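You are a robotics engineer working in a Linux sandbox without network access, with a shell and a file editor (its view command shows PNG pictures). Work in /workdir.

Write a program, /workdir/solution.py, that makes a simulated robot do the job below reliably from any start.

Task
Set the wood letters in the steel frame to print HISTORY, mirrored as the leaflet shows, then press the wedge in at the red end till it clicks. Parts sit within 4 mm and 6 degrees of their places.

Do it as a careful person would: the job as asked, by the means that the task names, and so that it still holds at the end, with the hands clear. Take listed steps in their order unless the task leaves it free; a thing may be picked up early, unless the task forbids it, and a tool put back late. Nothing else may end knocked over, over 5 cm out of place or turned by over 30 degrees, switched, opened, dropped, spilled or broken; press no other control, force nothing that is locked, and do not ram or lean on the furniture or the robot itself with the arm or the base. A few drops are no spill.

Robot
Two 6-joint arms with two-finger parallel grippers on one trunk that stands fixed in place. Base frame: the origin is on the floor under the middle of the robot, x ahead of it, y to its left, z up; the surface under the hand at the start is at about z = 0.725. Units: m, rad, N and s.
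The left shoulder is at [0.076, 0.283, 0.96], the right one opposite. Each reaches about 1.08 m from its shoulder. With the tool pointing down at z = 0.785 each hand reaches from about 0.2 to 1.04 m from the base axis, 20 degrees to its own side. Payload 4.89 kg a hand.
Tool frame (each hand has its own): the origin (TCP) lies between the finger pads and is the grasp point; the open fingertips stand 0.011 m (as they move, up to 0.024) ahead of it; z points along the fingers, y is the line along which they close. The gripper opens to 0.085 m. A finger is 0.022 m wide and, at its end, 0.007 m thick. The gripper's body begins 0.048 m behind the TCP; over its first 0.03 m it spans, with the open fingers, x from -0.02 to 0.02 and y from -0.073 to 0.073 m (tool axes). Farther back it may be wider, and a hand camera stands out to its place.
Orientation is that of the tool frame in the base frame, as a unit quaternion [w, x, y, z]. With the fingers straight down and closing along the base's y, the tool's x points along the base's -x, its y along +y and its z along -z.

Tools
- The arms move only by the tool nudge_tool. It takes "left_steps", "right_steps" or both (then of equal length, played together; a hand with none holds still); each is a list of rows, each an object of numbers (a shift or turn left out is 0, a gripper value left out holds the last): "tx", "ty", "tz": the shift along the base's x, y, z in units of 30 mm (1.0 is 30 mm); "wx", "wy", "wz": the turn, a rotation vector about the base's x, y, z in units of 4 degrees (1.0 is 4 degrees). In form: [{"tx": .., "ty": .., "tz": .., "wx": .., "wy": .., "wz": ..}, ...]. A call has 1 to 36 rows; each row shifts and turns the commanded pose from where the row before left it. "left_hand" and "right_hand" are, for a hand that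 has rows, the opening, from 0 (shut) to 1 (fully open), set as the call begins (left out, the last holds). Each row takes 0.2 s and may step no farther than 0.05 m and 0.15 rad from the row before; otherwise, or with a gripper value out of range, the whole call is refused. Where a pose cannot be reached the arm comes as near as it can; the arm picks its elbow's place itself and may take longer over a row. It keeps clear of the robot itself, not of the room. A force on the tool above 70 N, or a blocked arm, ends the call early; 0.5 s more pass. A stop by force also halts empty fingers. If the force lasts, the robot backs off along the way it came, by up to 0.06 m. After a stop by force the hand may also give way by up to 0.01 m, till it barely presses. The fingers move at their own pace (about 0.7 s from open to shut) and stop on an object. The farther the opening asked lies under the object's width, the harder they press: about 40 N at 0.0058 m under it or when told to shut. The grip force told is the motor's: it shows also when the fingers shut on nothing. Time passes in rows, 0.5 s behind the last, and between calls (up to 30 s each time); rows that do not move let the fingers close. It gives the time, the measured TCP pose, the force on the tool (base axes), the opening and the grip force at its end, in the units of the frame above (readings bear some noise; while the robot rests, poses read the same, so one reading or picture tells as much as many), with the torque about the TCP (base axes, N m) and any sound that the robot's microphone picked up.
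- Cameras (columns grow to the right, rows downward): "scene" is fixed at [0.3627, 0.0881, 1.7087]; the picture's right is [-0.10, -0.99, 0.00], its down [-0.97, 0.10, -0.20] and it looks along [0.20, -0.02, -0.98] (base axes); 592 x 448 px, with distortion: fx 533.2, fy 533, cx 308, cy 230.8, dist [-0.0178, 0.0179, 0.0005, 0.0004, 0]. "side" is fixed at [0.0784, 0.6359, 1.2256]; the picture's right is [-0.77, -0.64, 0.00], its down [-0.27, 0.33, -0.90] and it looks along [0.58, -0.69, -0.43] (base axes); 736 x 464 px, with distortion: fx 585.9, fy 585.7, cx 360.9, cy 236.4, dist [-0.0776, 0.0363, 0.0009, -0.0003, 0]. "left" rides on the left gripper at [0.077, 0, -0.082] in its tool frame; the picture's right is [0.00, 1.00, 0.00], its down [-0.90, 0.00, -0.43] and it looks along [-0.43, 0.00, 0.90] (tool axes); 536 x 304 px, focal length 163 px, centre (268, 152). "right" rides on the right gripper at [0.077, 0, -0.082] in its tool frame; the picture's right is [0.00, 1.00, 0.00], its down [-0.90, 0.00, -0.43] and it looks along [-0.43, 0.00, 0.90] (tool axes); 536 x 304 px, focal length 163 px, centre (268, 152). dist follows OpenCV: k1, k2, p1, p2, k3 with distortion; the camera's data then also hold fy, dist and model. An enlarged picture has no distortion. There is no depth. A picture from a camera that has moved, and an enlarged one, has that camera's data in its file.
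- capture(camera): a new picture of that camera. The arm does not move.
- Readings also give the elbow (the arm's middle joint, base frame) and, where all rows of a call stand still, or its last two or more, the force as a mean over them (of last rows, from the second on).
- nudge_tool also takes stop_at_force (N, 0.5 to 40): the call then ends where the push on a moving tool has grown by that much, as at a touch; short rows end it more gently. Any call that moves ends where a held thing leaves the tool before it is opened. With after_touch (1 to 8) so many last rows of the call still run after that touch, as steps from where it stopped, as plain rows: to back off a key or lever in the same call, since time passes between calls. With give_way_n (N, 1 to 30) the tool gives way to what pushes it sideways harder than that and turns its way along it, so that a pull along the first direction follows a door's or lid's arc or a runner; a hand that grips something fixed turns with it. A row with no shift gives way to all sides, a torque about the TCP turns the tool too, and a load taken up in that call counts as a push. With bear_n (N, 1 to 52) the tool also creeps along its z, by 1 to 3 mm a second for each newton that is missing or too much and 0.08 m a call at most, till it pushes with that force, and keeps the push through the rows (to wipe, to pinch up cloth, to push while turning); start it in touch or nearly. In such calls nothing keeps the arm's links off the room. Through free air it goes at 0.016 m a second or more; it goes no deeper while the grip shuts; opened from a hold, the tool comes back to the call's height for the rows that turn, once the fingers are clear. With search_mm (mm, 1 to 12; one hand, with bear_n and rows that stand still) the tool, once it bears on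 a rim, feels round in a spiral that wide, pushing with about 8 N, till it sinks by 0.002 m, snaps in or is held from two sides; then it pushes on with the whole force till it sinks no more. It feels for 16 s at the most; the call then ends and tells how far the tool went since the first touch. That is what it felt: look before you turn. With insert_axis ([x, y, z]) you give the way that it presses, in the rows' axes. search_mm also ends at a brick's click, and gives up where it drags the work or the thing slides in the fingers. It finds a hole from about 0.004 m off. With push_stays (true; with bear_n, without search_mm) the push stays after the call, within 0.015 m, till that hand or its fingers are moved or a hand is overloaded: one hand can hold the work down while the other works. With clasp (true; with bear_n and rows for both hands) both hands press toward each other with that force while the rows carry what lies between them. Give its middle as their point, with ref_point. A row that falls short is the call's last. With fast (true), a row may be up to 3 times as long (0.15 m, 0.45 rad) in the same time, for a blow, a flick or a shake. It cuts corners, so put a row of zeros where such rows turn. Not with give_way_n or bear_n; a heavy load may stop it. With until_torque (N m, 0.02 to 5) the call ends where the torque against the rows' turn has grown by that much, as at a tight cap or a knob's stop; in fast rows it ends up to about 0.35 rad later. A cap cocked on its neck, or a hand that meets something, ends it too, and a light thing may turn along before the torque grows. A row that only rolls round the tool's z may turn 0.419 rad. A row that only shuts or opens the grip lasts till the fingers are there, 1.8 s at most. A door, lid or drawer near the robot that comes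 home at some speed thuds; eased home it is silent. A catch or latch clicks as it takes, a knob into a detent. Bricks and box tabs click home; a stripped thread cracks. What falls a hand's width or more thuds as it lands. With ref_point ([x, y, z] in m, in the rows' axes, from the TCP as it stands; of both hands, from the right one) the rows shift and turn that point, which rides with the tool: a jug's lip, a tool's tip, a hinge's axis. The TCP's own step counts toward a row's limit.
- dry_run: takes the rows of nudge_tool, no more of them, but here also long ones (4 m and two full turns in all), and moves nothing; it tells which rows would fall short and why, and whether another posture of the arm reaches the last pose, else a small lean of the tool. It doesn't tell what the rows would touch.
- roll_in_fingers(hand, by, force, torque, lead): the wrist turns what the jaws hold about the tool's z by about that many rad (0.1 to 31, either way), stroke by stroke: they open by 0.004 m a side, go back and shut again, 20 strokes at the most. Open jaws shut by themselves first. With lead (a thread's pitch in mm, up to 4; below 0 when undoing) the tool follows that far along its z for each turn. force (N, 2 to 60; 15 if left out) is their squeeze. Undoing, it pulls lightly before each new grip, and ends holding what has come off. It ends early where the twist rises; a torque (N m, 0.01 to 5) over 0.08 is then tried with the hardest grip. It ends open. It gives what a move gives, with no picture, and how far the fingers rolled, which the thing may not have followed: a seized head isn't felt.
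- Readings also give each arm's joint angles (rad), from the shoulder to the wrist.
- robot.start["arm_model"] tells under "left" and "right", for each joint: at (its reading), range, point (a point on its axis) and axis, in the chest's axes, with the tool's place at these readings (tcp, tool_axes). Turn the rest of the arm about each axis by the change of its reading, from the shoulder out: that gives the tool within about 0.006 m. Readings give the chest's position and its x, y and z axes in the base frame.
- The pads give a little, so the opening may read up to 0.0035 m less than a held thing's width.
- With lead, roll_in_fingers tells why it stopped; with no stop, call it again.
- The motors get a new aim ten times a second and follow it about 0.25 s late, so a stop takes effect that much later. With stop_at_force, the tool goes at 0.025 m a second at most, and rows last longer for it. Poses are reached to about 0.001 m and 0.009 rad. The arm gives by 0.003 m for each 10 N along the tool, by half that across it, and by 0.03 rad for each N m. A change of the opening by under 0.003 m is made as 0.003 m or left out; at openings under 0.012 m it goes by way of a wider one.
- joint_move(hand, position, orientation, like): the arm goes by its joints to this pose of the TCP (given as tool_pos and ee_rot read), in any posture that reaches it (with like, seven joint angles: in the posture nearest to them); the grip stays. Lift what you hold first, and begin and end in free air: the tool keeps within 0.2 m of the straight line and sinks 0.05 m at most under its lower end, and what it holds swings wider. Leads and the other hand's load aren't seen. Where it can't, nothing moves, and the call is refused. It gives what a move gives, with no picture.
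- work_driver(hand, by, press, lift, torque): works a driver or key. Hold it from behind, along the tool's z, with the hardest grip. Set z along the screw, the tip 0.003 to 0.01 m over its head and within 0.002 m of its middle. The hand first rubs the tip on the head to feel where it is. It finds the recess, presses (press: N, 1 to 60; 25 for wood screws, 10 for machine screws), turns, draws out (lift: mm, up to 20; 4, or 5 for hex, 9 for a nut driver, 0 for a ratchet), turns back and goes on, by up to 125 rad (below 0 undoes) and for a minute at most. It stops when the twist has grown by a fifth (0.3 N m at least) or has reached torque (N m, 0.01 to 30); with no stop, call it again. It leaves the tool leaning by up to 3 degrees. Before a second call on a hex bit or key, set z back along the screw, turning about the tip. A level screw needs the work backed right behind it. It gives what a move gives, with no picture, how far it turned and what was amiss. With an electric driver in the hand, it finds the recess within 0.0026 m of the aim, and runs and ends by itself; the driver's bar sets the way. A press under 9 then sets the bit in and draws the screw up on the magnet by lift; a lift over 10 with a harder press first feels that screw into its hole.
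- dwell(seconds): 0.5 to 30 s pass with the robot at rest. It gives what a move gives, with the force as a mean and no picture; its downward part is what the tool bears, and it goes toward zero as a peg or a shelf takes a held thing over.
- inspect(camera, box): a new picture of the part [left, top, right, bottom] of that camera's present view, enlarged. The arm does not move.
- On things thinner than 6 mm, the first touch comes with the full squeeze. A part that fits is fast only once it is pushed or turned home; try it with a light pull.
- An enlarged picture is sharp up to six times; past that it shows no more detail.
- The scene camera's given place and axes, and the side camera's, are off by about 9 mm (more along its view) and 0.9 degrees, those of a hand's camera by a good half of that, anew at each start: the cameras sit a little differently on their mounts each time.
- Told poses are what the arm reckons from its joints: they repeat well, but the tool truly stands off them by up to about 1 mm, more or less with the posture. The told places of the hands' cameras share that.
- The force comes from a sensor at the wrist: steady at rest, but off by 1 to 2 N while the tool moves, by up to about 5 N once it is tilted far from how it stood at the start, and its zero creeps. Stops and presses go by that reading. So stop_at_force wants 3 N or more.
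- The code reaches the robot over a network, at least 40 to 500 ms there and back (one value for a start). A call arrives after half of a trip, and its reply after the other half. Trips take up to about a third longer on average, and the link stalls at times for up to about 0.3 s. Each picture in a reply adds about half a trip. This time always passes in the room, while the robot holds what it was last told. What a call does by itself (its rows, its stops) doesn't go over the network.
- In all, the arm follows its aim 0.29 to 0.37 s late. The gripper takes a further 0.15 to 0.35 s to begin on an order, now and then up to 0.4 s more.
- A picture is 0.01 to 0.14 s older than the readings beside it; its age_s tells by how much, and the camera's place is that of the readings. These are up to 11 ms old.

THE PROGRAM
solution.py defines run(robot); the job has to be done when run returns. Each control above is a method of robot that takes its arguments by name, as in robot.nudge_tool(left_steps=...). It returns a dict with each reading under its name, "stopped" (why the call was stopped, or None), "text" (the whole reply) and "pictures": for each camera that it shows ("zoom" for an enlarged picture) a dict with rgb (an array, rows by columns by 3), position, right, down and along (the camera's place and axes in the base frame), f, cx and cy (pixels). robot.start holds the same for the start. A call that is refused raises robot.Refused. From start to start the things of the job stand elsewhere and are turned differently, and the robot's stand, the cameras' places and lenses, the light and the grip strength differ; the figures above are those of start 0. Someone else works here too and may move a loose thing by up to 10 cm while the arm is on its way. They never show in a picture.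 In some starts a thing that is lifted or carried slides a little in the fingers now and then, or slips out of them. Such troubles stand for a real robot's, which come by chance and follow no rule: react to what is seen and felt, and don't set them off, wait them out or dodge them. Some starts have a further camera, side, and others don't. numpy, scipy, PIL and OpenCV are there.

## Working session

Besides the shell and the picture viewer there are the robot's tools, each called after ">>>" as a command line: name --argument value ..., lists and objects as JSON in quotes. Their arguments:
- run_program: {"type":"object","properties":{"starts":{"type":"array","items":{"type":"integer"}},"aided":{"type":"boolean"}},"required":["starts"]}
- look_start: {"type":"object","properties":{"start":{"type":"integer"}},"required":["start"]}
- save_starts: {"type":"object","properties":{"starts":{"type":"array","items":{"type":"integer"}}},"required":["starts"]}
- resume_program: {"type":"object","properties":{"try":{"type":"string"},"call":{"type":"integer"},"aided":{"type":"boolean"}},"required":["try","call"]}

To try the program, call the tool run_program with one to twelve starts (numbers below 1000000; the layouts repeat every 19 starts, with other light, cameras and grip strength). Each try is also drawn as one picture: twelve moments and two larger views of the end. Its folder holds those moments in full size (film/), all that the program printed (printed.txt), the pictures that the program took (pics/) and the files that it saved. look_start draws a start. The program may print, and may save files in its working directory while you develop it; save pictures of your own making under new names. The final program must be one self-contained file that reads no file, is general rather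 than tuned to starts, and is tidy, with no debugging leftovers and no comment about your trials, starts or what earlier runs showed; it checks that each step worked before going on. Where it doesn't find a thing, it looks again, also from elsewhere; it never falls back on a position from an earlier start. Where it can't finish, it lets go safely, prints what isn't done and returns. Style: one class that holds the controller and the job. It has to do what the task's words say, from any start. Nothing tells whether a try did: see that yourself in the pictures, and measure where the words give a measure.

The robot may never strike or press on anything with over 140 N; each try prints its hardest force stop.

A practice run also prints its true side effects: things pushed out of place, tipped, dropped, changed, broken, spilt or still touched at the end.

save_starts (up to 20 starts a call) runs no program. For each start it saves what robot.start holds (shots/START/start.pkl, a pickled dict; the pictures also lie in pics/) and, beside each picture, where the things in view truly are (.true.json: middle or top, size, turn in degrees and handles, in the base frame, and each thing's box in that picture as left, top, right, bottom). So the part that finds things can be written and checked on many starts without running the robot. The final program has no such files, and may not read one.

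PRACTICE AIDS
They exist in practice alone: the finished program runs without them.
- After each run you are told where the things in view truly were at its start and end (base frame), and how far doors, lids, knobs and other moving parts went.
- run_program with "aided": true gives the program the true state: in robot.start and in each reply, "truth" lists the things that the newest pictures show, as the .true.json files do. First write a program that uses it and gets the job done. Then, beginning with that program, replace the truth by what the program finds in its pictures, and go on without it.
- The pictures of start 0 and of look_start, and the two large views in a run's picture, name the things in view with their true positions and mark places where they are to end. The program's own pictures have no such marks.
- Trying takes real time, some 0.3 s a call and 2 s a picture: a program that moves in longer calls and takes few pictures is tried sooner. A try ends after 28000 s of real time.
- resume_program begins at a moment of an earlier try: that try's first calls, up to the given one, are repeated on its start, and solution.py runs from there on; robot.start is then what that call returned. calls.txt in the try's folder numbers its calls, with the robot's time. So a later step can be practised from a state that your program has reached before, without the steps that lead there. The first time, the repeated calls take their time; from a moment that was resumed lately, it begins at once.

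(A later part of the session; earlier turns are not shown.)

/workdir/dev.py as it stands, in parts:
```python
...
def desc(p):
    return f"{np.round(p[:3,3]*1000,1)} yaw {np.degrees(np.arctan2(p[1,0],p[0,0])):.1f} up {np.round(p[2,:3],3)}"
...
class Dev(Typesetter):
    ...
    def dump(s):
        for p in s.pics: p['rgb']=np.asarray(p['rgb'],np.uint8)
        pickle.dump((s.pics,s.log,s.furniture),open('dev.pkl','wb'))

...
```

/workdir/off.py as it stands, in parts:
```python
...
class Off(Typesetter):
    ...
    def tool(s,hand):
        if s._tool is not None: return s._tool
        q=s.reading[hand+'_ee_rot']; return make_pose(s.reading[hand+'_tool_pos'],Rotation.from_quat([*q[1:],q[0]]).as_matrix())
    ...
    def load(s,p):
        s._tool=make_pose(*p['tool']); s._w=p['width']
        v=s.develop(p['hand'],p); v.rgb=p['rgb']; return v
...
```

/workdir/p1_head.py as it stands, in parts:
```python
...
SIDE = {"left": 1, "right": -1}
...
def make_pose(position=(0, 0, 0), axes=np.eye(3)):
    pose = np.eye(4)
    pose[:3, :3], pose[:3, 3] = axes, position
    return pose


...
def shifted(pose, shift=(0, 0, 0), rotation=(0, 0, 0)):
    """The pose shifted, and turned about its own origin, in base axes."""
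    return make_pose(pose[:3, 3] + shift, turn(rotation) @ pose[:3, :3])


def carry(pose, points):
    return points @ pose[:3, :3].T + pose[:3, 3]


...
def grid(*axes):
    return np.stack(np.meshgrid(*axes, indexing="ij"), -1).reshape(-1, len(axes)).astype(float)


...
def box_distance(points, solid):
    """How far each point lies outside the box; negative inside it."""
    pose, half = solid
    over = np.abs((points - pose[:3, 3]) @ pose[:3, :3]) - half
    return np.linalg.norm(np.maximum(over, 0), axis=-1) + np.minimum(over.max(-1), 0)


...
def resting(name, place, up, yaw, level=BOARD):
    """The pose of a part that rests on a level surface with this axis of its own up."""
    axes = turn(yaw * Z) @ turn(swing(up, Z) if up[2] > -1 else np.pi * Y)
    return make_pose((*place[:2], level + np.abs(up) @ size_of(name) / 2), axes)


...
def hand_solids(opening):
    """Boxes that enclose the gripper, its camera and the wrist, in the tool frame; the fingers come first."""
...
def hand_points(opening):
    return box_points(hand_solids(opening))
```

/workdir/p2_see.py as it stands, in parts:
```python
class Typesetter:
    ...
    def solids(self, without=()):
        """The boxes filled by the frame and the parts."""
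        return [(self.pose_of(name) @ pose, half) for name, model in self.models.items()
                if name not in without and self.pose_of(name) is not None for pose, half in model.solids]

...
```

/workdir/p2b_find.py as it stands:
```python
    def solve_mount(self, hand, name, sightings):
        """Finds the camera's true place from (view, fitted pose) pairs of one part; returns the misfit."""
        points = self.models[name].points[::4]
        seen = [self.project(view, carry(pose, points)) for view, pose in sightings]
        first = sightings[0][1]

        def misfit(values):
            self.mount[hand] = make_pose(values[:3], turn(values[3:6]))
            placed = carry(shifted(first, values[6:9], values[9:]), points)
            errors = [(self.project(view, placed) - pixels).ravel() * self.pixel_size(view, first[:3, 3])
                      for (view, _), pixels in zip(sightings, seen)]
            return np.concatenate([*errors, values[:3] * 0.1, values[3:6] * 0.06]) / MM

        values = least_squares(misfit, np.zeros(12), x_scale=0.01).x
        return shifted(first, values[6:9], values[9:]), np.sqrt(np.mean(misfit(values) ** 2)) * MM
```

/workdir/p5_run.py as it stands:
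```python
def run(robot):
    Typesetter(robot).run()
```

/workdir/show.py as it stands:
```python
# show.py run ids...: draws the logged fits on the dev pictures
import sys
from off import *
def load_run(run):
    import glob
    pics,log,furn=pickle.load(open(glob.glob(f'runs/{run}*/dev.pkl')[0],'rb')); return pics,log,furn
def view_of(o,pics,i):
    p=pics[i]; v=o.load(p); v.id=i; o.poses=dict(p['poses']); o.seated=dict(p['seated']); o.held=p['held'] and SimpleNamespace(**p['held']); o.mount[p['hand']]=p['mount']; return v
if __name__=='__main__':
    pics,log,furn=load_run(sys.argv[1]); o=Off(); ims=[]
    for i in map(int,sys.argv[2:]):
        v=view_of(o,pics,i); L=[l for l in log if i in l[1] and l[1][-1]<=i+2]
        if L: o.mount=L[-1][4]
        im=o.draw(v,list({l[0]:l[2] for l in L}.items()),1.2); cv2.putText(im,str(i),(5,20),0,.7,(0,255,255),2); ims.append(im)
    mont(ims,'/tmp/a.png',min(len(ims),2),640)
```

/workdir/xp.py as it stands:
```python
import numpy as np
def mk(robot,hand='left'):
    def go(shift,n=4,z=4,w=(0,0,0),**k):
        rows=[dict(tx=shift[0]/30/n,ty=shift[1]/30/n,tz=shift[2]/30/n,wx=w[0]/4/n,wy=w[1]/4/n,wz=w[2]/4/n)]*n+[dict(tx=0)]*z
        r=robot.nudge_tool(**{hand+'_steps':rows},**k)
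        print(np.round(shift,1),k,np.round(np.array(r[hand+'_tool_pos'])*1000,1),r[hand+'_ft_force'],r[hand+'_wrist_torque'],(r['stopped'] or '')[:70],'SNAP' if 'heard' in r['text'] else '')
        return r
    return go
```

```bash
cd /workdir; sed -n 405,660p runs/023_start20/log.txt | grep -v "grip change\|search(0..s) [HI] \|fit [IS] " | cut -c1-140 | sed 's/(right hand): the force on.*//' | awk 'NR<22 || NR>48' | head -150
```

```text
PICK I right merit -1.3 opening 54 width 40 [ 420.  -150.   741.2] yaw -150.0 up [0. 0. 1.]
  #287 t=583 r x11 {'right_hand': 0.635} -> [554.4, -16.1, 815.4] F[0.2, 0.0, 0.7] w54.5 
  #289 t=587 r x10 {'stop_at_force': 8} -> [554.0, -16.9, 769.5] F[0.8, 0.2, 0.7] w54.5 
  #290 t=589 r x1 {'right_hand': 0.0} -> [553.9, -16.9, 769.8] F[-0.2, -0.2, 1.0] w40.1 
  #291 t=591 r x3 {} -> [553.1, -16.8, 815.5] F[0.8, -0.3, -0.6] w40.1 
  #292 t=593 r x9 {} -> [426.8, -146.7, 787.2] F[0.1, 0.0, 0.8] w40.1 
  #293 t=597 r x15 {'stop_at_force': 4} -> [426.6, -146.3, 760.1] F[1.5, 0.3, 1.1] w40.1 stopped in row 13 
  #294 t=598 r x1 {'right_hand': 0.612} -> [426.6, -146.4, 760.1] F[0.9, -0.1, 1.2] w51.6 
  #295 t=600 r x4 {} -> [426.3, -146.6, 815.0] F[1.2, -0.2, 0.6] w51.6 
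  #296 t=602 r x2 {'right_hand': 1.0} -> [420.4, -150.2, 815.2] F[1.0, -0.1, 1.0] w85.2 
PICK I right merit 4.3 opening 54 width 40 
  #298 t=604 r x2 {'right_hand': 0.635} -> [417.9, -153.5, 815.0] F[1.4, -0.1, 0.5] w54.5 
  #300 t=608 r x13 {'stop_at_force': 8} -> [417.7, -152.2, 757.4] F[0.8, 0.1, 1.2] w54.5 
  #301 t=610 r x1 {'right_hand': 0.0} -> [417.7, -152.3, 757.5] F[0.4, -0.1, 1.3] w40.1 
  #302 t=612 r x4 {} -> [417.7, -151.6, 814.9] F[0.8, -0.5, 0.3] w40.1 
  #303 t=616 r x15 {} -> [552.3, -74.9, 814.5] F[0.5, -0.5, 0.3] w40.1 
    fit frame v[89] 0.46 [553.3  42.4 730.3] yaw -89.9 up [-0.    -0.001  1.   ]
    seat H True [ 1.  -0.6 -2. ] [ 1.   0.7 -0.3]
  #305 t=618 r x3 {} -> [553.3, -19.4, 799.1] F[0.7, -1.2, 0.7] w40.1 
  #306 t=620 r x8 {'stop_at_force': 14} -> [553.4, -18.0, 779.2] F[0.4, 2.4, 2.8] w40.1 stopped in row 8 
  #307 t=621 r x3 {} -> [554.6, -76.7, 815.1] F[0.6, 0.1, 0.7] w40.1 
  #331 t=660 r x1 {'right_hand': 0.612} -> [417.0, -151.2, 765.9] F[0.7, -0.2, 1.4] w51.6 
  #332 t=662 r x4 {} -> [411.0, -154.0, 815.1] F[1.3, -0.4, 0.8] w51.6 
  #333 t=663 r x2 {'right_hand': 1.0} -> [420.3, -150.3, 817.7] F[0.7, -0.6, 0.9] w85.2 
Trying again: I did not go into the slot.
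  #335 t=666 r x9 {} -> [399.2, -480.3, 949.6] F[0.7, -0.5, 1.0] w85.2 
  #336 t=671 l x13 {'left_hand': 1.0} -> [553.4, 42.7, 813.8] F[-0.1, 0.5, -0.4] w85.2 
  #338 t=677 l x19 {'left_hand': 1.0} -> [552.2, 42.3, 814.1] F[0.1, 0.5, -0.2] w85.2 
    search(0.8s) frame v[97, 98] 0.64 [553.1  42.1 730.4] yaw -90.0 up [-0.    -0.003  1.   ]
  #340 t=682 l x19 {'left_hand': 1.0} -> [552.3, -51.3, 823.5] F[0.3, 0.4, -1.4] w85.2 
    fit frame v[99] 0.57 [553.2  42.1 730.4] yaw -89.9 up [-0.    -0.003  1.   ]
    seat H True [ 0.   0.9 -2.2] [-0.5  0.   0.4]
PICK I right merit 4.3 opening 54 width 40 
  #342 t=687 l x15 {} -> [398.9, 478.0, 949.3] F[-0.1, 0.3, -0.2] w85.2 
  #343 t=690 r x9 {'right_hand': 0.635} -> [419.5, -150.4, 814.7] F[0.7, -1.3, 0.9] w54.5 
  #345 t=693 r x13 {'stop_at_force': 8} -> [420.8, -149.7, 757.5] F[0.7, -0.7, 1.4] w54.5 
  #346 t=696 r x1 {'right_hand': 0.0} -> [420.9, -149.7, 757.7] F[0.7, -0.1, 3.6] w40.1 
  #347 t=697 r x4 {} -> [420.6, -149.8, 814.8] F[1.0, -0.5, -0.1] w40.1 
  #348 t=701 r x15 {} -> [553.5, -75.0, 814.7] F[0.3, -0.7, 0.1] w40.1 
    fit frame v[101] 0.46 [553.5  42.1 730.4] yaw -89.6 up [-0.    -0.003  1.   ]
    seat H True [ 0.6 -0.5 -1.8] [0.7 0.5 0.2]
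  #350 t=703 r x3 {} -> [552.9, -17.8, 799.1] F[0.5, -1.2, 0.9] w40.1 
  #351 t=706 r x8 {'stop_at_force': 14} -> [553.7, -17.6, 769.1] F[0.1, -0.4, 2.2] w40.1 
  #352 t=707 r x4 {'stop_at_force': 8} -> [553.2, -19.4, 769.0] F[-0.1, 5.0, 0.7] w40.1 
  #353 t=710 r x1 {'right_hand': 0.553} -> [553.3, -19.4, 769.0] F[0.9, 0.2, 1.4] w46.8 
  #354 t=711 r x4 {} -> [552.8, -17.5, 815.4] F[0.8, -0.4, 0.3] w46.8 
    seat I True [ 1.  -0.7 -1. ] [ 1.1  0.6 -0.3]
PICK S right merit 4.2 opening 54 width 40 
  #356 t=714 r x8 {'right_hand': 0.635} -> [420.7, -60.3, 815.4] F[0.7, 0.2, 0.3] w53.5 
  #358 t=718 r x13 {'stop_at_force': 8} -> [420.1, -60.1, 757.5] F[0.4, 0.1, 1.4] w53.5 
  #359 t=720 r x1 {'right_hand': 0.0} -> [420.1, -60.1, 757.7] F[0.9, -0.4, 1.0] w40.1 
  #360 t=722 r x4 {} -> [419.6, -60.3, 814.9] F[0.1, -0.1, -0.3] w40.1 
  #361 t=724 r x8 {} -> [554.4, -58.1, 814.2] F[0.6, 0.0, 0.4] w40.1 
    search(0.1s) S v[104] 0.70 [554.  -59.2 789.9] yaw -89.8 up [-0.037  0.     0.999]
    fit frame v[104] 0.49 [553.4  42.1 730.4] yaw -89.6 up [-0.    -0.003  1.   ]
    seat I True [-0.2 -0.4 -1.4] [2.3 5.3 0.5]
  #363 t=727 r x4 {} -> [555.0, 1.0, 800.3] F[0.5, -0.6, 0.6] w40.1 
  #364 t=729 r x8 {'stop_at_force': 14} -> [554.1, 0.7, 776.8] F[-0.2, 0.0, 1.2] w40.1 stopped in row 8 
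  #365 t=731 r x3 {} -> [555.3, -56.8, 815.5] F[0.6, 0.1, 0.2] w40.1 
    search(0.1s) S v[105] 0.70 [554.5 -58.5 787.6] yaw -89.8 up [ 0.011 -0.006  1.   ]
    fit frame v[105] 0.46 [553.4  42.1 730.4] yaw -89.8 up [-0.    -0.003  1.   ]
    seat I True [ 0.7 -0.5 -0.8] [1.1 0.3 0.3]
  #367 t=733 r x3 {} -> [553.9, 1.2, 803.9] F[1.0, -0.6, 0.6] w40.1 
  #368 t=736 r x8 {'stop_at_force': 14} -> [553.7, 0.4, 779.3] F[0.0, -0.4, 0.5] w40.1 stopped in row 8 
  #369 t=737 r x3 {} -> [554.7, -57.8, 814.7] F[0.6, -0.4, 0.3] w40.1 
    search(0.1s) S v[106] 0.71 [554.  -59.5 786.8] yaw -90.2 up [ 0.    -0.007  1.   ]
    fit frame v[106] 0.47 [553.6  42.1 730.4] yaw -89.8 up [-0.    -0.003  1.   ]
    seat I True [-0.3 -0.2 -1. ] [2.6 5.6 0.8]
  #371 t=739 r x4 {} -> [554.8, 2.3, 804.1] F[0.4, -0.9, -0.1] w40.1 
  #372 t=742 r x8 {'stop_at_force': 14} -> [554.1, 2.0, 779.6] F[-1.5, -1.7, 3.5] w40.1 stopped in row 8 
  #373 t=744 r x3 {} -> [555.1, -56.8, 814.2] F[0.6, -0.2, 0.8] w40.1 
    search(0.1s) S v[107] 0.68 [554.4 -58.8 783.3] yaw -89.7 up [ 0.005 -0.     1.   ]
    fit frame v[107] 0.47 [553.7  42.1 730.4] yaw -89.8 up [-0.    -0.003  1.   ]
    seat I True [ 0.9 -0.3 -1.4] [2.5 0.9 0.4]
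  #375 t=746 r x3 {} -> [554.6, 1.4, 807.8] F[0.8, -0.8, 0.7] w40.1 
  #376 t=748 r x8 {'stop_at_force': 14} -> [554.1, 1.0, 782.5] F[0.0, -0.1, 1.1] w40.1 stopped in row 8 
  #377 t=750 r x3 {} -> [555.3, -57.6, 814.9] F[1.0, 0.3, 0.2] w40.1 
    search(0.1s) S v[108] 0.69 [554.6 -59.6 784.2] yaw -89.7 up [ 0.007 -0.006  1.   ]
    fit frame v[108] 0.48 [553.7  42.1 730.4] yaw -89.8 up [-0.    -0.003  1.   ]
    seat I True [ 0.8 -0.6 -1.3] [1.  0.8 0.1]
  #379 t=752 r x4 {} -> [554.4, 1.9, 807.3] F[0.9, -0.6, 0.9] w40.1 
  #380 t=755 r x8 {'stop_at_force': 14} -> [554.2, 1.9, 782.6] F[0.2, 0.3, 0.4] w40.1 stopped in row 8 
  #381 t=756 r x3 {} -> [555.8, -49.9, 815.1] F[1.0, 0.0, 0.4] w0.0 stopped in row 3 (right hand): the held thing left the tool; the command
Trying again: S slipped out of the fingers.
  #382 t=760 r x14 {'right_hand': 1.0} -> [555.6, -50.5, 820.3] F[0.7, -0.8, 0.2] w85.2 
    search(0.5s) S v[109] 0.50 [554.  -55.1 743.3] yaw -89.9 up [ 0.012 -0.005  1.   ]
IDENTIFY ['S'] [556. -50. 741.]
  #384 t=764 r x15 {'right_hand': 1.0} -> [555.5, -50.3, 822.3] F[0.9, -0.1, 0.6] w85.2 
  #386 t=769 r x15 {'right_hand': 1.0} -> [555.8, -50.1, 822.1] F[0.7, -0.8, 0.6] w85.2 
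  #388 t=773 r x15 {'right_hand': 1.0} -> [555.9, -50.1, 822.2] F[0.8, -0.7, 0.9] w85.2 
    search(1.9s) S v[110, 111, 112] 0.20 [548.8 -47.6 766.7] yaw -179.2 up [0.121 0.064 0.991]
    search(2.1s) S v[110, 111, 112] 0.30 [561.2 -71.1 760.6] yaw -4.1 up [ 0.047  0.996 -0.07 ]
    search(3.9s) S v[110, 111, 112] 0.20 [548.8 -47.6 766.7] yaw -179.2 up [0.121 0.064 0.991]
    search(6.2s) S v[110, 111, 112] 0.30 [561.2 -71.1 760.6] yaw -4.1 up [ 0.047  0.996 -0.07 ]
    search(3.9s) S v[110, 111, 112] 0.20 [548.8 -47.6 766.7] yaw -179.2 up [0.121 0.064 0.991]
    search(6.2s) S v[110, 111, 112] 0.40 [553.5 -55.9 766.1] yaw -7.3 up [ 0.823  0.561 -0.084]
  #390 t=799 r x12 {'right_hand': 1.0} -> [639.7, -179.6, 1010.4] F[1.5, -0.4, 0.0] w85.2 
  #392 t=803 r x10 {} -> [399.7, -479.9, 950.4] F[0.9, -0.5, 0.1] w85.2 
  #393 t=806 l x10 {'left_hand': 1.0} -> [639.0, 178.3, 1008.9] F[0.5, 0.9, -0.3] w85.2 
IDENTIFY ['S'] [546.  10. 741.]
  #395 t=815 l x12 {'left_hand': 1.0} -> [546.0, 9.5, 821.1] F[0.7, 0.5, -0.4] w85.2 
  #397 t=820 l x15 {'left_hand': 1.0} -> [545.7, 9.4, 821.0] F[-0.1, 0.1, -0.2] w85.2 
  #399 t=824 l x15 {'left_hand': 1.0} -> [545.8, 9.3, 821.1] F[0.3, 0.5, -0.4] w85.2 
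    search(1.9s) S v[115, 116, 117] 0.16 [552.2   7.7 761.3] yaw 17.8 up [ 0.101 -0.04   0.994]
    search(2.7s) S v[115, 116, 117] 0.60 [549.8  14.  754. ] yaw -71.5 up [0.017 1.    0.003]
    search(6.4s) S v[115, 116, 117] 0.16 [552.2   7.7 761.3] yaw 17.8 up [ 0.101 -0.04   0.994]
    search(10.1s) S v[115, 116, 117] 0.60 [549.8  14.  754. ] yaw -71.5 up [0.017 1.    0.003]
    search(6.3s) S v[115, 116, 117] 0.16 [547.5   8.8 769.8] yaw 4.0 up [-0.04  -0.56   0.828]
    search(10.7s) S v[115, 116, 117] 0.60 [549.8  14.  754. ] yaw -71.5 up [0.017 1.    0.003]
  #401 t=859 l x18 {'left_hand': 1.0} -> [529.3, 29.7, 1010.3] F[0.6, 0.4, -0.7] w85.2 
PICK S right merit 2.5 opening 34 width 24 [360.  -60.  741.2] yaw -90.0 up [0. 0. 1.]
  #403 t=863 l x12 {} -> [399.2, 479.5, 949.5] F[0.4, 0.2, -0.3] w85.2 
  #404 t=867 r x14 {'right_hand': 0.4} -> [526.3, 7.8, 815.4] F[0.7, -0.7, 1.2] w34.1 
  #406 t=870 r x8 {'stop_at_force': 8} -> [538.3, 10.0, 788.1] F[0.1, -0.6, 1.3] w34.1 
  #407 t=872 r x1 {'right_hand': 0.0} -> [538.2, 10.0, 788.2] F[0.4, -0.8, 1.5] w24.0 
  #408 t=873 r x2 {} -> [538.5, 10.0, 814.9] F[0.4, 0.0, 0.0] w24.0 
  #409 t=876 r x14 {} -> [393.5, -60.4, 773.3] F[-0.3, -1.9, -0.2] w24.0 
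  #410 t=879 r x15 {'stop_at_force': 4} -> [393.5, -60.5, 752.3] F[-1.4, -1.2, 0.1] w24.0 stopped in row 11 
  #411 t=881 r x1 {'right_hand': 0.424} -> [393.5, -60.6, 752.4] F[-0.5, -1.9, -0.4] w35.5 
  #412 t=883 r x5 {} -> [454.6, -59.8, 782.7] F[-12.3, -2.0, 14.4] w35.5 
  #413 t=886 r x10 {'right_hand': 1.0} -> [364.9, -61.3, 817.2] F[1.1, -1.1, 0.6] w85.2 
  #414 t=887 r x1 {'right_hand': 1.0} -> [360.5, -60.8, 820.2] F[1.2, -0.6, 0.3] w85.2 
    search(0.4s) S v[120] 0.81 [361.1 -60.4 732.9] yaw -89.6 up [-0.006 -0.003  1.   ]
PICK S right merit 4.2 opening 54 width 40 
  #416 t=890 r x7 {'right_hand': 0.635} -> [361.6, -62.3, 814.9] F[0.9, -0.4, 0.7] w54.5 
  #418 t=894 r x13 {'stop_at_force': 8} -> [360.1, -61.9, 758.5] F[0.5, -0.6, 0.8] w54.5 
  #419 t=896 r x1 {'right_hand': 0.0} -> [360.0, -62.0, 758.7] F[0.5, -0.3, 0.9] w40.1 
  #420 t=898 r x4 {} -> [360.6, -61.7, 815.2] F[0.9, -0.7, 0.2] w40.1 
  #421 t=903 r x23 {} -> [553.6, -56.7, 814.9] F[0.5, -0.6, 0.2] w40.1 
    search(0.2s) S v[122] 0.69 [553.2 -58.7 789.4] yaw -89.7 up [-0.036 -0.007  0.999]
    fit frame v[122] 0.23 [554.6  42.1 730.4] yaw -88.6 up [-0.    -0.003  1.   ]
    seat I False [-1.1 -1.4  1.5] [ 2.9 -0.7  5. ]
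Trying again: the frame or the letters in it are not where they were.
  #423 t=907 r x11 {} -> [554.1, 42.1, 815.4] F[0.8, -0.8, 0.3] w40.1 
  #425 t=912 r x19 {} -> [554.2, 42.0, 815.1] F[0.5, -0.9, 0.3] w40.1 
    search(0.8s) frame v[123, 124] 0.58 [565.   42.3 730.6] yaw -85.3 up [0.01  0.002 1.   ]
  #427 t=914 r x18 {} -> [558.1, 26.0, 817.2] F[1.0, -0.4, 0.7] w23.3 stopped in row 4 (right hand): the held thing left the tool; the comma
Trying again: S slipped out of the fingers.
  #428 t=919 r x19 {} -> [400.0, -479.5, 950.1] F[1.1, 0.2, 0.2] w0.0 
  #429 t=922 l x13 {'left_hand': 1.0} -> [557.3, 25.0, 820.7] F[0.6, 0.9, 0.0] w85.2 
    search(0.4s) S v[125] 0.30 [563.8  27.4 740.1] yaw 126.5 up [0.015 0.221 0.975]
IDENTIFY ['S'] [558.  26. 741.]
  #431 t=927 l x15 {'left_hand': 1.0} -> [558.5, 25.4, 820.8] F[0.6, 0.4, -0.1] w85.2 
  #433 t=932 l x15 {'left_hand': 1.0} -> [558.5, 25.3, 820.9] F[0.2, 0.1, -0.3] w85.2 
  #435 t=936 l x15 {'left_hand': 1.0} -> [558.4, 25.2, 821.0] F[0.8, 0.2, -1.0] w85.2 
    search(1.9s) S v[126, 127, 128] 0.55 [552.7  32.2 751.1] yaw 140.1 up [0.292 0.284 0.913]
    search(2.7s) S v[126, 127, 128] 0.25 [550.9  32.4 740.5] yaw 150.6 up [ 0.991  0.013 -0.13 ]
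    search(6.6s) S v[126, 127, 128] 0.55 [552.7  32.2 751.1] yaw 140.1 up [0.292 0.284 0.913]
    search(11.2s) S v[126, 127, 128] 0.28 [551.4  31.9 742.1] yaw 148.7 up [ 0.951  0.034 -0.309]
    search(7.1s) S v[126, 127, 128] 0.55 [552.7  32.2 751.1] yaw 140.1 up [0.292 0.284 0.913]
```

```bash
cd /workdir; cat xp.py > solution.py; cat >> solution.py <<'E'
import pickle
def run(robot):
    go=mk(robot,'right'); P=[]
    print(robot.start['right_ee_rot'],robot.start['right_joint angles'] if 'right_joint angles' in robot.start else [k for k in robot.start])
    def cap():
        for c in ('scene','side'):
            try: P.append(robot.capture(camera=c)['pictures'][c])
            except Exception as e: print(c,e)
    cap()
    for k in range(6):
        go((10.2,0.1,5.05),n=1,z=2)
        if k in (2,5): cap()
    pickle.dump(P,open('p.pkl','wb'))
E
sed -n 409,413p runs/023_start20/calls.txt
```

```text
409 876.4 s nudge_tool
410 879.3 s nudge_tool
411 880.8 s nudge_tool
412 882.7 s nudge_tool
413 885.5 s nudge_tool
```

>>> resume_program --try "023_start20" --call 411

```text
start 20: the program ran to its end; ended at 884 s after 12 calls; force stops 0; side effects: none; picture: runs/026_start20/film.png
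truly, at the start (base frame, m): steel type frame middle [0.552, 0.05, 0.738], turned -90.0 degrees; wood letter h middle [0.52, 0.23, 0.743], turned -84.0 degrees; wood letter i middle [0.548, -0.156, 0.743], turned 89.0 degrees; wood letter s middle [0.6, -0.2, 0.743], turned -95.0 degrees; wood letter t middle [0.628, 0.139, 0.743], turned -144.0 degrees; wood letter o middle [0.633, 0.328, 0.743], turned 43.0 degrees; wood letter r middle [0.544, 0.287, 0.743], turned 2.0 degrees; wood letter y middle [0.602, -0.132, 0.743], turned 180.0 degrees; red locking wedge middle [0.504, -0.185, 0.741], turned 175.0 degrees; stack of papers middle [0.865, -0.386, 0.973], turned -90.0 degrees; blue folder middle [0.865, -0.389, 0.986], turned -89.0 degrees; black folder middle [0.867, -0.384, 0.96], turned -90.0 degrees; stack of papers middle [0.865, -0.386, 0.947], turned -91.0 degrees; black folder middle [0.865, -0.385, 0.933], turned -91.0 degrees; stack of papers middle [0.863, -0.387, 0.885], turned -90.0 degrees; stack of papers middle [0.866, -0.388, 0.875], turned -91.0 degrees
truly, at the end (base frame, m): steel type frame middle [0.55, 0.05, 0.738], turned -91.0 degrees; wood letter h middle [0.549, -0.05, 0.747], turned -91.0 degrees; wood letter i middle [0.457, -0.12, 0.734], turned 164.0 degrees; wood letter s middle [0.422, -0.058, 0.737], turned 149.0 degrees; wood letter t middle [0.42, 0.029, 0.737], turned -30.0 degrees; wood letter o middle [0.633, 0.328, 0.743], turned 43.0 degrees; wood letter r middle [0.544, 0.287, 0.743], turned 2.0 degrees; wood letter y middle [0.602, -0.132, 0.743], turned 180.0 degrees; red locking wedge middle [0.504, -0.185, 0.741], turned 175.0 degrees; wood type board middle [0.56, 0.05, 0.728], turned -90.0 degrees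; pocket diary middle [0.676, 0.47, 0.733], turned -90.0 degrees; in tray middle [0.57, -0.412, 0.747], turned -90.0 degrees; computer mouse middle [0.415, 0.795, 0.746], turned -40.0 degrees; mouse mat middle [0.4, 0.785, 0.726], turned -58.0 degrees
truly, parts that move: disc player play key slides from 0 (shut) to 2 (open) mm: -0 at the start, -0 to -0 on the way, -0 at the end
[-0.495, -0.381, 0.74, 0.249] [0.349, 0.733, 0.0, 1.852, 1.431, 1.258, -0.808]
[10.2  0.1  5. ] {} [ 302.1 -115.9  759.4] [-1.2, -1.7, -0.3] [0.08, -0.07, -0.27]  
[10.2  0.1  5. ] {} [ 312.1 -116.3  764.6] [-1.3, -1.4, -0.3] [0.03, -0.07, -0.24]  
[10.2  0.1  5. ] {} [ 322.  -115.8  769.9] [-1.3, -2.2, -0.8] [0.09, -0.01, -0.34]  
[10.2  0.1  5. ] {} [ 332.5 -115.6  774.8] [-0.7, -2.2, -0.5] [0.09, -0.01, -0.32]  
[10.2  0.1  5. ] {} [ 343.1 -115.4  779.4] [-0.7, -1.8, -0.5] [0.06, -0.01, -0.27]  
[10.2  0.1  5. ] {} [ 352.8 -115.5  784.7] [-0.8, -1.6, -0.8] [0.05, 0.02, -0.24]
```

```bash
cd /workdir; cat > f2.py <<'E'
from show import *
pics,log,furn=load_run('023_start20'); o=Off()
v=view_of(o,pics,119); T=make_pose(*pics[119]['tool']); S=[l for l in log if l[0]=='S' and 119 in l[1]][-1][2]
print(desc(T),desc(S)); T[:3,3]=np.array([538.2,10,788.2])*MM
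grip=np.linalg.inv(T)@S; goal=resting('S',(0.36,-0.06),Z,-90*DEG)
L=goal@np.linalg.inv(grip); print(np.round(L,3)); L[:3,3]=np.array([393.5,-60.6,752.4])*MM
o.poses.pop('S',None)
for d in (0,20,40,60,70):
    P=shifted(L,-d*MM*L[:3,2]); pts=carry(P,hand_points(0.035))
    print(d,round(min(box_distance(pts,s).min() for s in o.solids())*1000,1),np.round(pts[pts[:,2].argmin()]*1000))
print(pickle.load(open('shots/0/start.pkl','rb'))['arm_model']['right'])
E
python f2.py; ls runs/023_start20/film
```

```text
[526.3   7.8 815.4] yaw -160.9 up [-0.367 -0.019 -0.93 ] [549.7  14.1 754.5] yaw -71.2 up [0.002 1.    0.007]
[[-0.374 -0.018 -0.927  0.394]
 [-0.004  1.    -0.017 -0.06 ]
 [ 0.927 -0.003 -0.374  0.754]
 [ 0.     0.     0.     1.   ]]
0 11.8 [376. -36. 734.]
20 7.6 [395. -36. 741.]
40 14.1 [413. -36. 749.]
60 9.0 [432. -35. 756.]
70 12.8 [441. -35. 760.]
{'at': [0.01379, 0.2721, 0.0, 1.61722, 1.8888, 1.57062, 0.01414], 'range': [[-2.96706, 2.96706], [-1.65806, 1.95477], [0.0, 0.0], [0.03491, 2.86234], [-1.15192, 4.76475], [-2.96706, 2.96706], [-3.05433, 3.05433]], 'point': [[0.06, -0.42, 0.0], [0.0581, -0.282, 0.0], [0.0581, -0.282, 0.0], [0.1741, -0.4114, 0.4094], [0.5464, -0.4063, 0.2866], [0.5446, -0.2793, 0.2866], [0.6446, -0.2779, 0.1865]], 'axis': [[0.0, 0.0, 1.0], [-0.0139, 0.9999, 0.0], [0.0, 0.0, 0.0], [-0.0139, 0.9999, 0.0], [0.0139, -0.9999, 0.0], [-0.9999, -0.0139, 0.0005], [-0.0005, 0.0002, -1.0]], 'slides': [False, False, False, False, False, False, False], 'tcp': [0.6445, -0.2778, 0.0445], 'tool_axes': [[-1.0, 0.0002, 0.0005], [0.0002, 1.0, 0.0002], [-0.0005, 0.0002, -1.0]]}
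00_0s.png
01_46s.png
02_101s.png
03_152s.png
04_214s.png
05_300s.png
06_462s.png
07_637s.png
08_799s.png
09_971s.png
10_1201s.png
11_1400s.png
```

```bash
cd /workdir; cat > f3.py <<'E'
from off import *
import json
st=pickle.load(open('shots/0/start.pkl','rb')); o=Off()
p=st['pictures']['side']; print({k:v for k,v in p.items() if k!='rgb'})
K=3; im=cv2.resize(p['rgb'][:,:,::-1],None,fx=K,fy=K,interpolation=cv2.INTER_CUBIC)
R=np.array([p['right'],p['down'],p['along']]); t=np.array(p['position'])
def pr(P):
    c=(P-t)@R.T
    return cv2.projectPoints(c,np.zeros(3),np.zeros(3),np.array([[p['f'],0,p['cx']],[0,p['f'],p['cy']],[0,0,1.]]),np.array(p.get('dist',[0]*5),float))[0][:,0]
for hand in SIDE:
    T=o.tool(hand)
    for pose,half in hand_solids(0.085):
        c=grid((-1,1),(-1,1),(-1,1)); px=pr(carry(T@pose,c*half))*K+1
        for i in range(8):
            for j in range(i):
                if np.abs(c[i]-c[j]).sum()==2: cv2.line(im,tuple(px[i].astype(int)),tuple(px[j].astype(int)),(0,255,0),1)
cv2.imwrite('/tmp/a.png',im[:900,:1900])
E
python f3.py
```

```text
{'position': array([0.0784, 0.6359, 1.2256]), 'right': array([-0.7688, -0.6394,  0.    ]), 'down': array([-0.2743,  0.3298, -0.9033]), 'along': array([ 0.5776, -0.6945, -0.429 ]), 'f': 585.9, 'cx': 360.9, 'cy': 236.4, 'fy': 585.7, 'dist': array([-0.0776,  0.0363,  0.0009, -0.0003,  0.    ]), 'model': 'radial', 'age_s': 0.036}
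```

View /tmp/a.png

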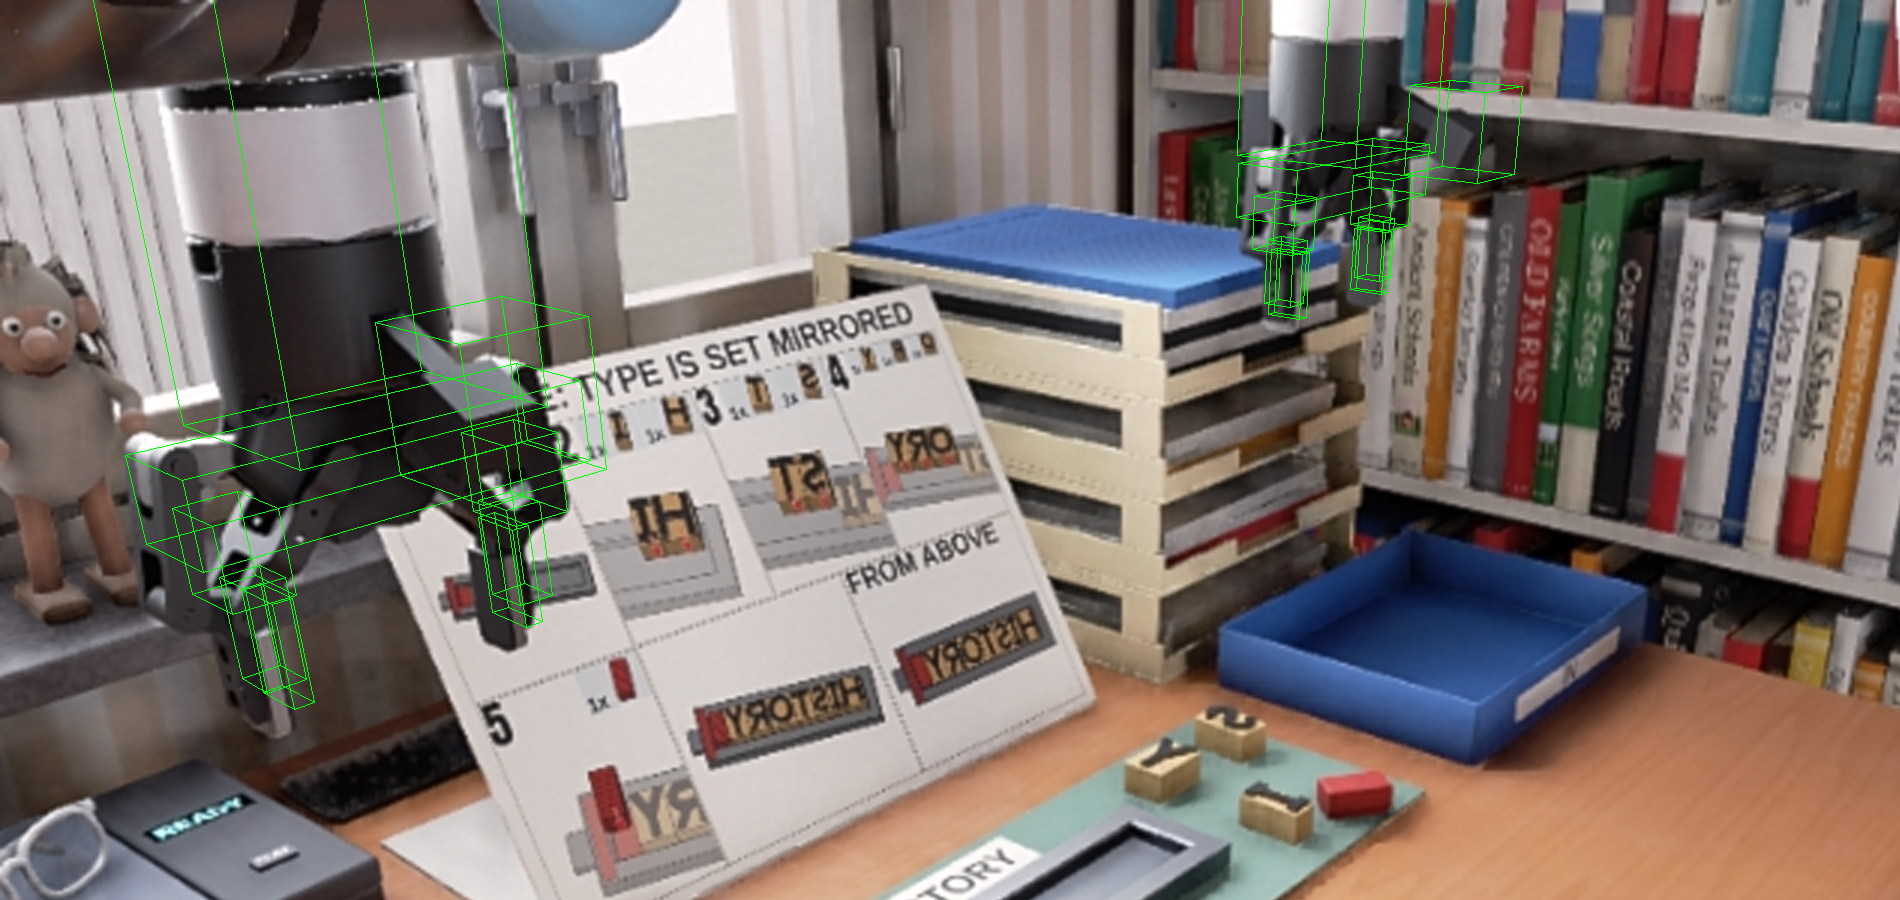

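```bash
cd /workdir; grep -A16 "^PICK.*up \[" runs/01[78]_*/log.txt runs/012_*/log.txt | grep "PICK\|stop_at_force\|x[0-9] {} " | cut -c6-170 | sed 's/(\(right\|left\) hand): the force on.*//' | head -70
```

```text
017_start75/log.txt:PICK wedge right merit 4.3 opening 54 width 40 [ 520. -240.  741.] yaw 0.0 up [1. 0. 0.]
017_start75/log.txt-  #180 t=381 r x13 {'stop_at_force': 8} -> [476.6, -306.4, 758.4] F[1.5, -0.3, 0.2] w53.6 
017_start75/log.txt-  #182 t=385 r x4 {} -> [476.3, -306.2, 815.0] F[1.6, -0.4, -0.9] w40.0 
017_start75/log.txt-  #184 t=391 r x15 {'stop_at_force': 4} -> [519.0, -239.9, 764.3] F[1.1, -0.2, 0.6] w40.0 stopped in row 11 
017_start75/log.txt-  #186 t=394 r x4 {} -> [519.6, -240.1, 815.0] F[0.5, -0.3, -0.5] w51.6 
017_start75/log.txt:PICK wedge right merit 2.9 opening 54 width 40 [ 520.  -150.   741.2] yaw 30.0 up [0. 0. 1.]
017_start75/log.txt-  #203 t=432 r x14 {'stop_at_force': 8} -> [505.2, -240.5, 759.9] F[1.4, -0.2, -0.3] w54.4 
017_start75/log.txt-  #205 t=435 r x4 {} -> [504.7, -240.6, 814.5] F[1.6, 0.2, -0.4] w40.0 
017_start75/log.txt-  #207 t=442 r x15 {'stop_at_force': 4} -> [537.2, -140.2, 754.7] F[2.3, -1.9, 1.8] w40.0 stopped in row 11 
017_start75/log.txt-  #209 t=445 r x5 {} -> [589.7, -109.9, 789.5] F[2.2, -1.6, 0.9] w51.6 
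018_start42/log.txt:PICK I left merit -1.0 opening 54 width 40 [580.    0.  741.2] yaw 150.0 up [0. 0. 1.]
018_start42/log.txt-  #118 t=320 l x10 {'stop_at_force': 8} -> [543.5, 107.3, 774.1] F[0.8, -0.2, -0.2] w53.8 
018_start42/log.txt-  #120 t=324 l x3 {} -> [543.6, 107.5, 815.0] F[0.7, -0.3, -0.5] w40.2 
018_start42/log.txt-  #121 t=326 l x5 {} -> [587.5, -4.1, 788.2] F[0.0, -0.3, 0.2] w40.2 
018_start42/log.txt-  #122 t=328 l x15 {'stop_at_force': 4} -> [587.7, -4.7, 767.8] F[0.4, -0.5, 0.8] w40.2 stopped in row 10 
018_start42/log.txt-  #124 t=332 l x4 {} -> [587.4, -4.3, 814.9] F[0.3, 0.1, -0.2] w51.5 
018_start42/log.txt-PICK I left merit 3.9 opening 54 width 40 
018_start42/log.txt:PICK T left merit 3.0 opening 54 width 40 [580. 210. 744.] yaw 180.0 up [-1.  0.  0.]
018_start42/log.txt-  #178 t=479 l x9 {'stop_at_force': 8} -> [585.6, 97.3, 779.4] F[-0.5, -0.2, 0.1] w53.8 
018_start42/log.txt-  #180 t=483 l x3 {} -> [585.6, 97.4, 814.5] F[-0.7, -0.2, 0.2] w40.2 
018_start42/log.txt-  #181 t=484 l x4 {} -> [588.8, 209.5, 791.0] F[0.6, -0.5, -0.2] w40.2 
018_start42/log.txt-  #182 t=487 l x16 {'stop_at_force': 4} -> [588.3, 209.9, 771.0] F[0.6, -0.7, 1.3] w40.2 stopped in row 11 
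018_start42/log.txt-  #184 t=490 l x3 {} -> [587.9, 209.9, 814.6] F[0.7, -0.8, -0.1] w51.5 
018_start42/log.txt:PICK T left merit 2.7 opening 54 width 40 [460.  210.  741.2] yaw 180.0 up [0. 0. 1.]
018_start42/log.txt-  #195 t=521 l x13 {'stop_at_force': 8} -> [565.3, 209.4, 767.2] F[2.0, 1.5, 0.5] w54.2 
018_start42/log.txt-  #197 t=525 l x4 {} -> [564.9, 209.7, 814.9] F[2.4, 1.4, -0.1] w40.2 
018_start42/log.txt-  #199 t=530 l x1 {} -> [482.7, 209.7, 748.4] F[-5.5, -1.7, 34.8] w40.2 
018_start42/log.txt-  #202 t=536 l x1 {} -> [482.8, 209.7, 748.4] F[-4.5, -1.5, 0.5] w40.2 
018_start42/log.txt-  #204 t=540 l x5 {} -> [544.4, 209.5, 772.8] F[-4.3, -1.6, -0.2] w51.5 
018_start42/log.txt:PICK wedge right merit 3.6 opening 34 width 20 [ 600.  -180.   741.2] yaw 90.0 up [0. 0. 1.]
018_start42/log.txt-  #297 t=710 r x12 {'stop_at_force': 8} -> [543.0, -236.0, 764.8] F[0.4, -0.7, 0.3] w33.9 
018_start42/log.txt-  #299 t=714 r x4 {} -> [542.7, -235.7, 814.9] F[0.1, -0.4, -0.7] w19.9 
018_start42/log.txt-  #300 t=716 r x8 {} -> [591.8, -179.8, 785.3] F[0.3, -0.1, -0.1] w19.9 
018_start42/log.txt-  #301 t=719 r x15 {'stop_at_force': 4} -> [591.7, -179.8, 766.9] F[0.6, 0.6, 0.4] w19.9 stopped in row 10 
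018_start42/log.txt-  #303 t=722 r x4 {} -> [574.2, -180.2, 815.0] F[0.8, 0.3, -0.4] w31.6 
018_start46/log.txt:PICK wedge right merit 4.2 opening 30 width 20 [ 540.  -210.   741.2] yaw 90.0 up [0. 0. 1.]
018_start46/log.txt-  #192 t=419 r x12 {'stop_at_force': 8} -> [535.0, -294.8, 764.3] F[0.3, -0.3, 0.3] w30.4 
018_start46/log.txt-  #194 t=422 r x4 {} -> [534.9, -295.0, 814.9] F[0.4, 0.1, -0.1] w20.0 
018_start46/log.txt-  #195 t=425 r x9 {} -> [540.1, -209.5, 787.1] F[0.7, 0.1, 0.0] w20.0 
018_start46/log.txt-  #196 t=428 r x15 {'stop_at_force': 4} -> [540.0, -209.4, 766.7] F[0.1, -0.2, 1.3] w20.0 stopped in row 11 
018_start46/log.txt-  #198 t=431 r x4 {} -> [540.2, -209.8, 815.1] F[0.0, -0.8, 0.4] w31.7 
018_start51/log.txt:PICK H left merit 4.1 opening 46 width 32 [640.  150.  741.2] yaw 90.0 up [0. 0. 1.]
018_start51/log.txt-  #58 t=130 l x11 {'stop_at_force': 8} -> [556.9, 195.4, 766.2] F[0.1, -0.1, 0.6] w46.4 
018_start51/log.txt-  #60 t=134 l x4 {} -> [557.1, 195.3, 815.2] F[0.2, 0.0, -0.1] w32.0 
018_start51/log.txt-  #62 t=140 l x15 {'stop_at_force': 4} -> [639.6, 150.3, 766.4] F[0.4, 0.2, 0.9] w32.0 stopped in row 11 
018_start51/log.txt-  #64 t=143 l x4 {} -> [640.1, 150.2, 815.1] F[-0.5, 0.1, 0.3] w43.6 
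018_start51/log.txt-PICK H left merit 3.9 opening 54 width 40 
018_start51/log.txt:PICK I right merit 1.6 opening 54 width 40 [600. -90. 740.] yaw 60.0 up [1. 0. 0.]
018_start51/log.txt-  #129 t=306 r x13 {'stop_at_force': 8} -> [669.8, -59.3, 764.8] F[0.3, 0.6, 0.9] w54.4 
018_start51/log.txt-  #131 t=310 r x4 {} -> [670.2, -59.1, 815.4] F[0.3, 0.8, 0.1] w40.0 
018_start51/log.txt-  #133 t=317 r x15 {'stop_at_force': 4} -> [610.3, -72.7, 755.6] F[-2.5, 0.5, -1.0] w40.0 stopped in row 11 
018_start51/log.txt-  #135 t=320 r x5 {} -> [632.1, -34.3, 780.7] F[-2.4, 0.6, -2.3] w51.6 
018_start51/log.txt:PICK I right merit 2.5 opening 54 width 40 [460.  -90.  741.2] yaw 30.0 up [0. 0. 1.]
018_start51/log.txt-  #146 t=348 r x14 {'stop_at_force': 8} -> [593.3, -104.2, 759.1] F[0.5, 0.9, 0.8] w54.4 
018_start51/log.txt-  #148 t=352 r x4 {} -> [592.6, -104.3, 814.7] F[1.3, 0.9, 1.1] w40.0 
018_start51/log.txt-  #149 t=354 r x6 {} -> [539.1, -93.5, 797.2] F[-0.5, 0.3, 0.0] w40.0 
018_start51/log.txt-  #152 t=359 r x1 {} -> [539.1, -93.4, 797.1] F[-0.4, 0.1, -0.1] w0.0 
018_start51/log.txt:PICK I right merit 1.4 opening 54 width 40 [420. -60. 740.] yaw 30.0 up [1. 0. 0.]
018_start51/log.txt-  #181 t=462 r x13 {'stop_at_force': 8} -> [503.0, -103.7, 759.7] F[-1.0, -0.4, 0.2] w54.4 
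018_start51/log.txt-  #183 t=466 r x4 {} -> [502.8, -103.9, 814.6] F[-1.4, 0.2, -0.8] w40.0 
018_start51/log.txt-  #185 t=475 r x14 {'stop_at_force': 4} -> [439.7, -48.8, 747.8] F[-2.2, 1.5, -1.4] w40.0 stopped in row 12 
018_start51/log.txt-  #187 t=478 r x5 {} -> [495.5, -16.6, 774.8] F[-2.4, 0.6, -1.5] w51.6 
018_start51/log.txt:PICK I left merit -1.5 opening 54 width 40 [ 360.  -120.   741.2] yaw -30.0 up [0. 0. 1.]
018_start51/log.txt-  #199 t=539 l x17 {'stop_at_force': 8} -> [429.2, -54.2, 756.8] F[0.8, 0.3, 0.5] w54.4 
018_start51/log.txt-  #201 t=543 l x4 {} -> [430.0, -54.2, 814.3] F[0.3, 0.0, 0.1] w40.0 
018_start51/log.txt-  #205 t=552 l x1 {} -> [386.4, -123.3, 778.0] F[-0.4, 0.7, -4.1] w0.0 
018_start51/log.txt:PICK I left merit 0.4 opening 54 width 40 [ 460.  -120.   741.2] yaw 0.0 up [0. 0. 1.]
018_start51/log.txt-  #220 t=618 l x14 {'stop_at_force': 8} -> [370.7, -156.1, 759.7] F[-1.3, -1.3, 0.2] w54.0 
018_start51/log.txt-  #222 t=621 l x4 {} -> [370.4, -156.1, 815.1] F[-1.3, -0.8, -0.2] w40.0 
018_start51/log.txt-  #224 t=628 l x15 {'stop_at_force': 4} -> [484.0, -119.4, 748.8] F[-0.2, 0.7, -2.9] w40.0 stopped in row 13 
```

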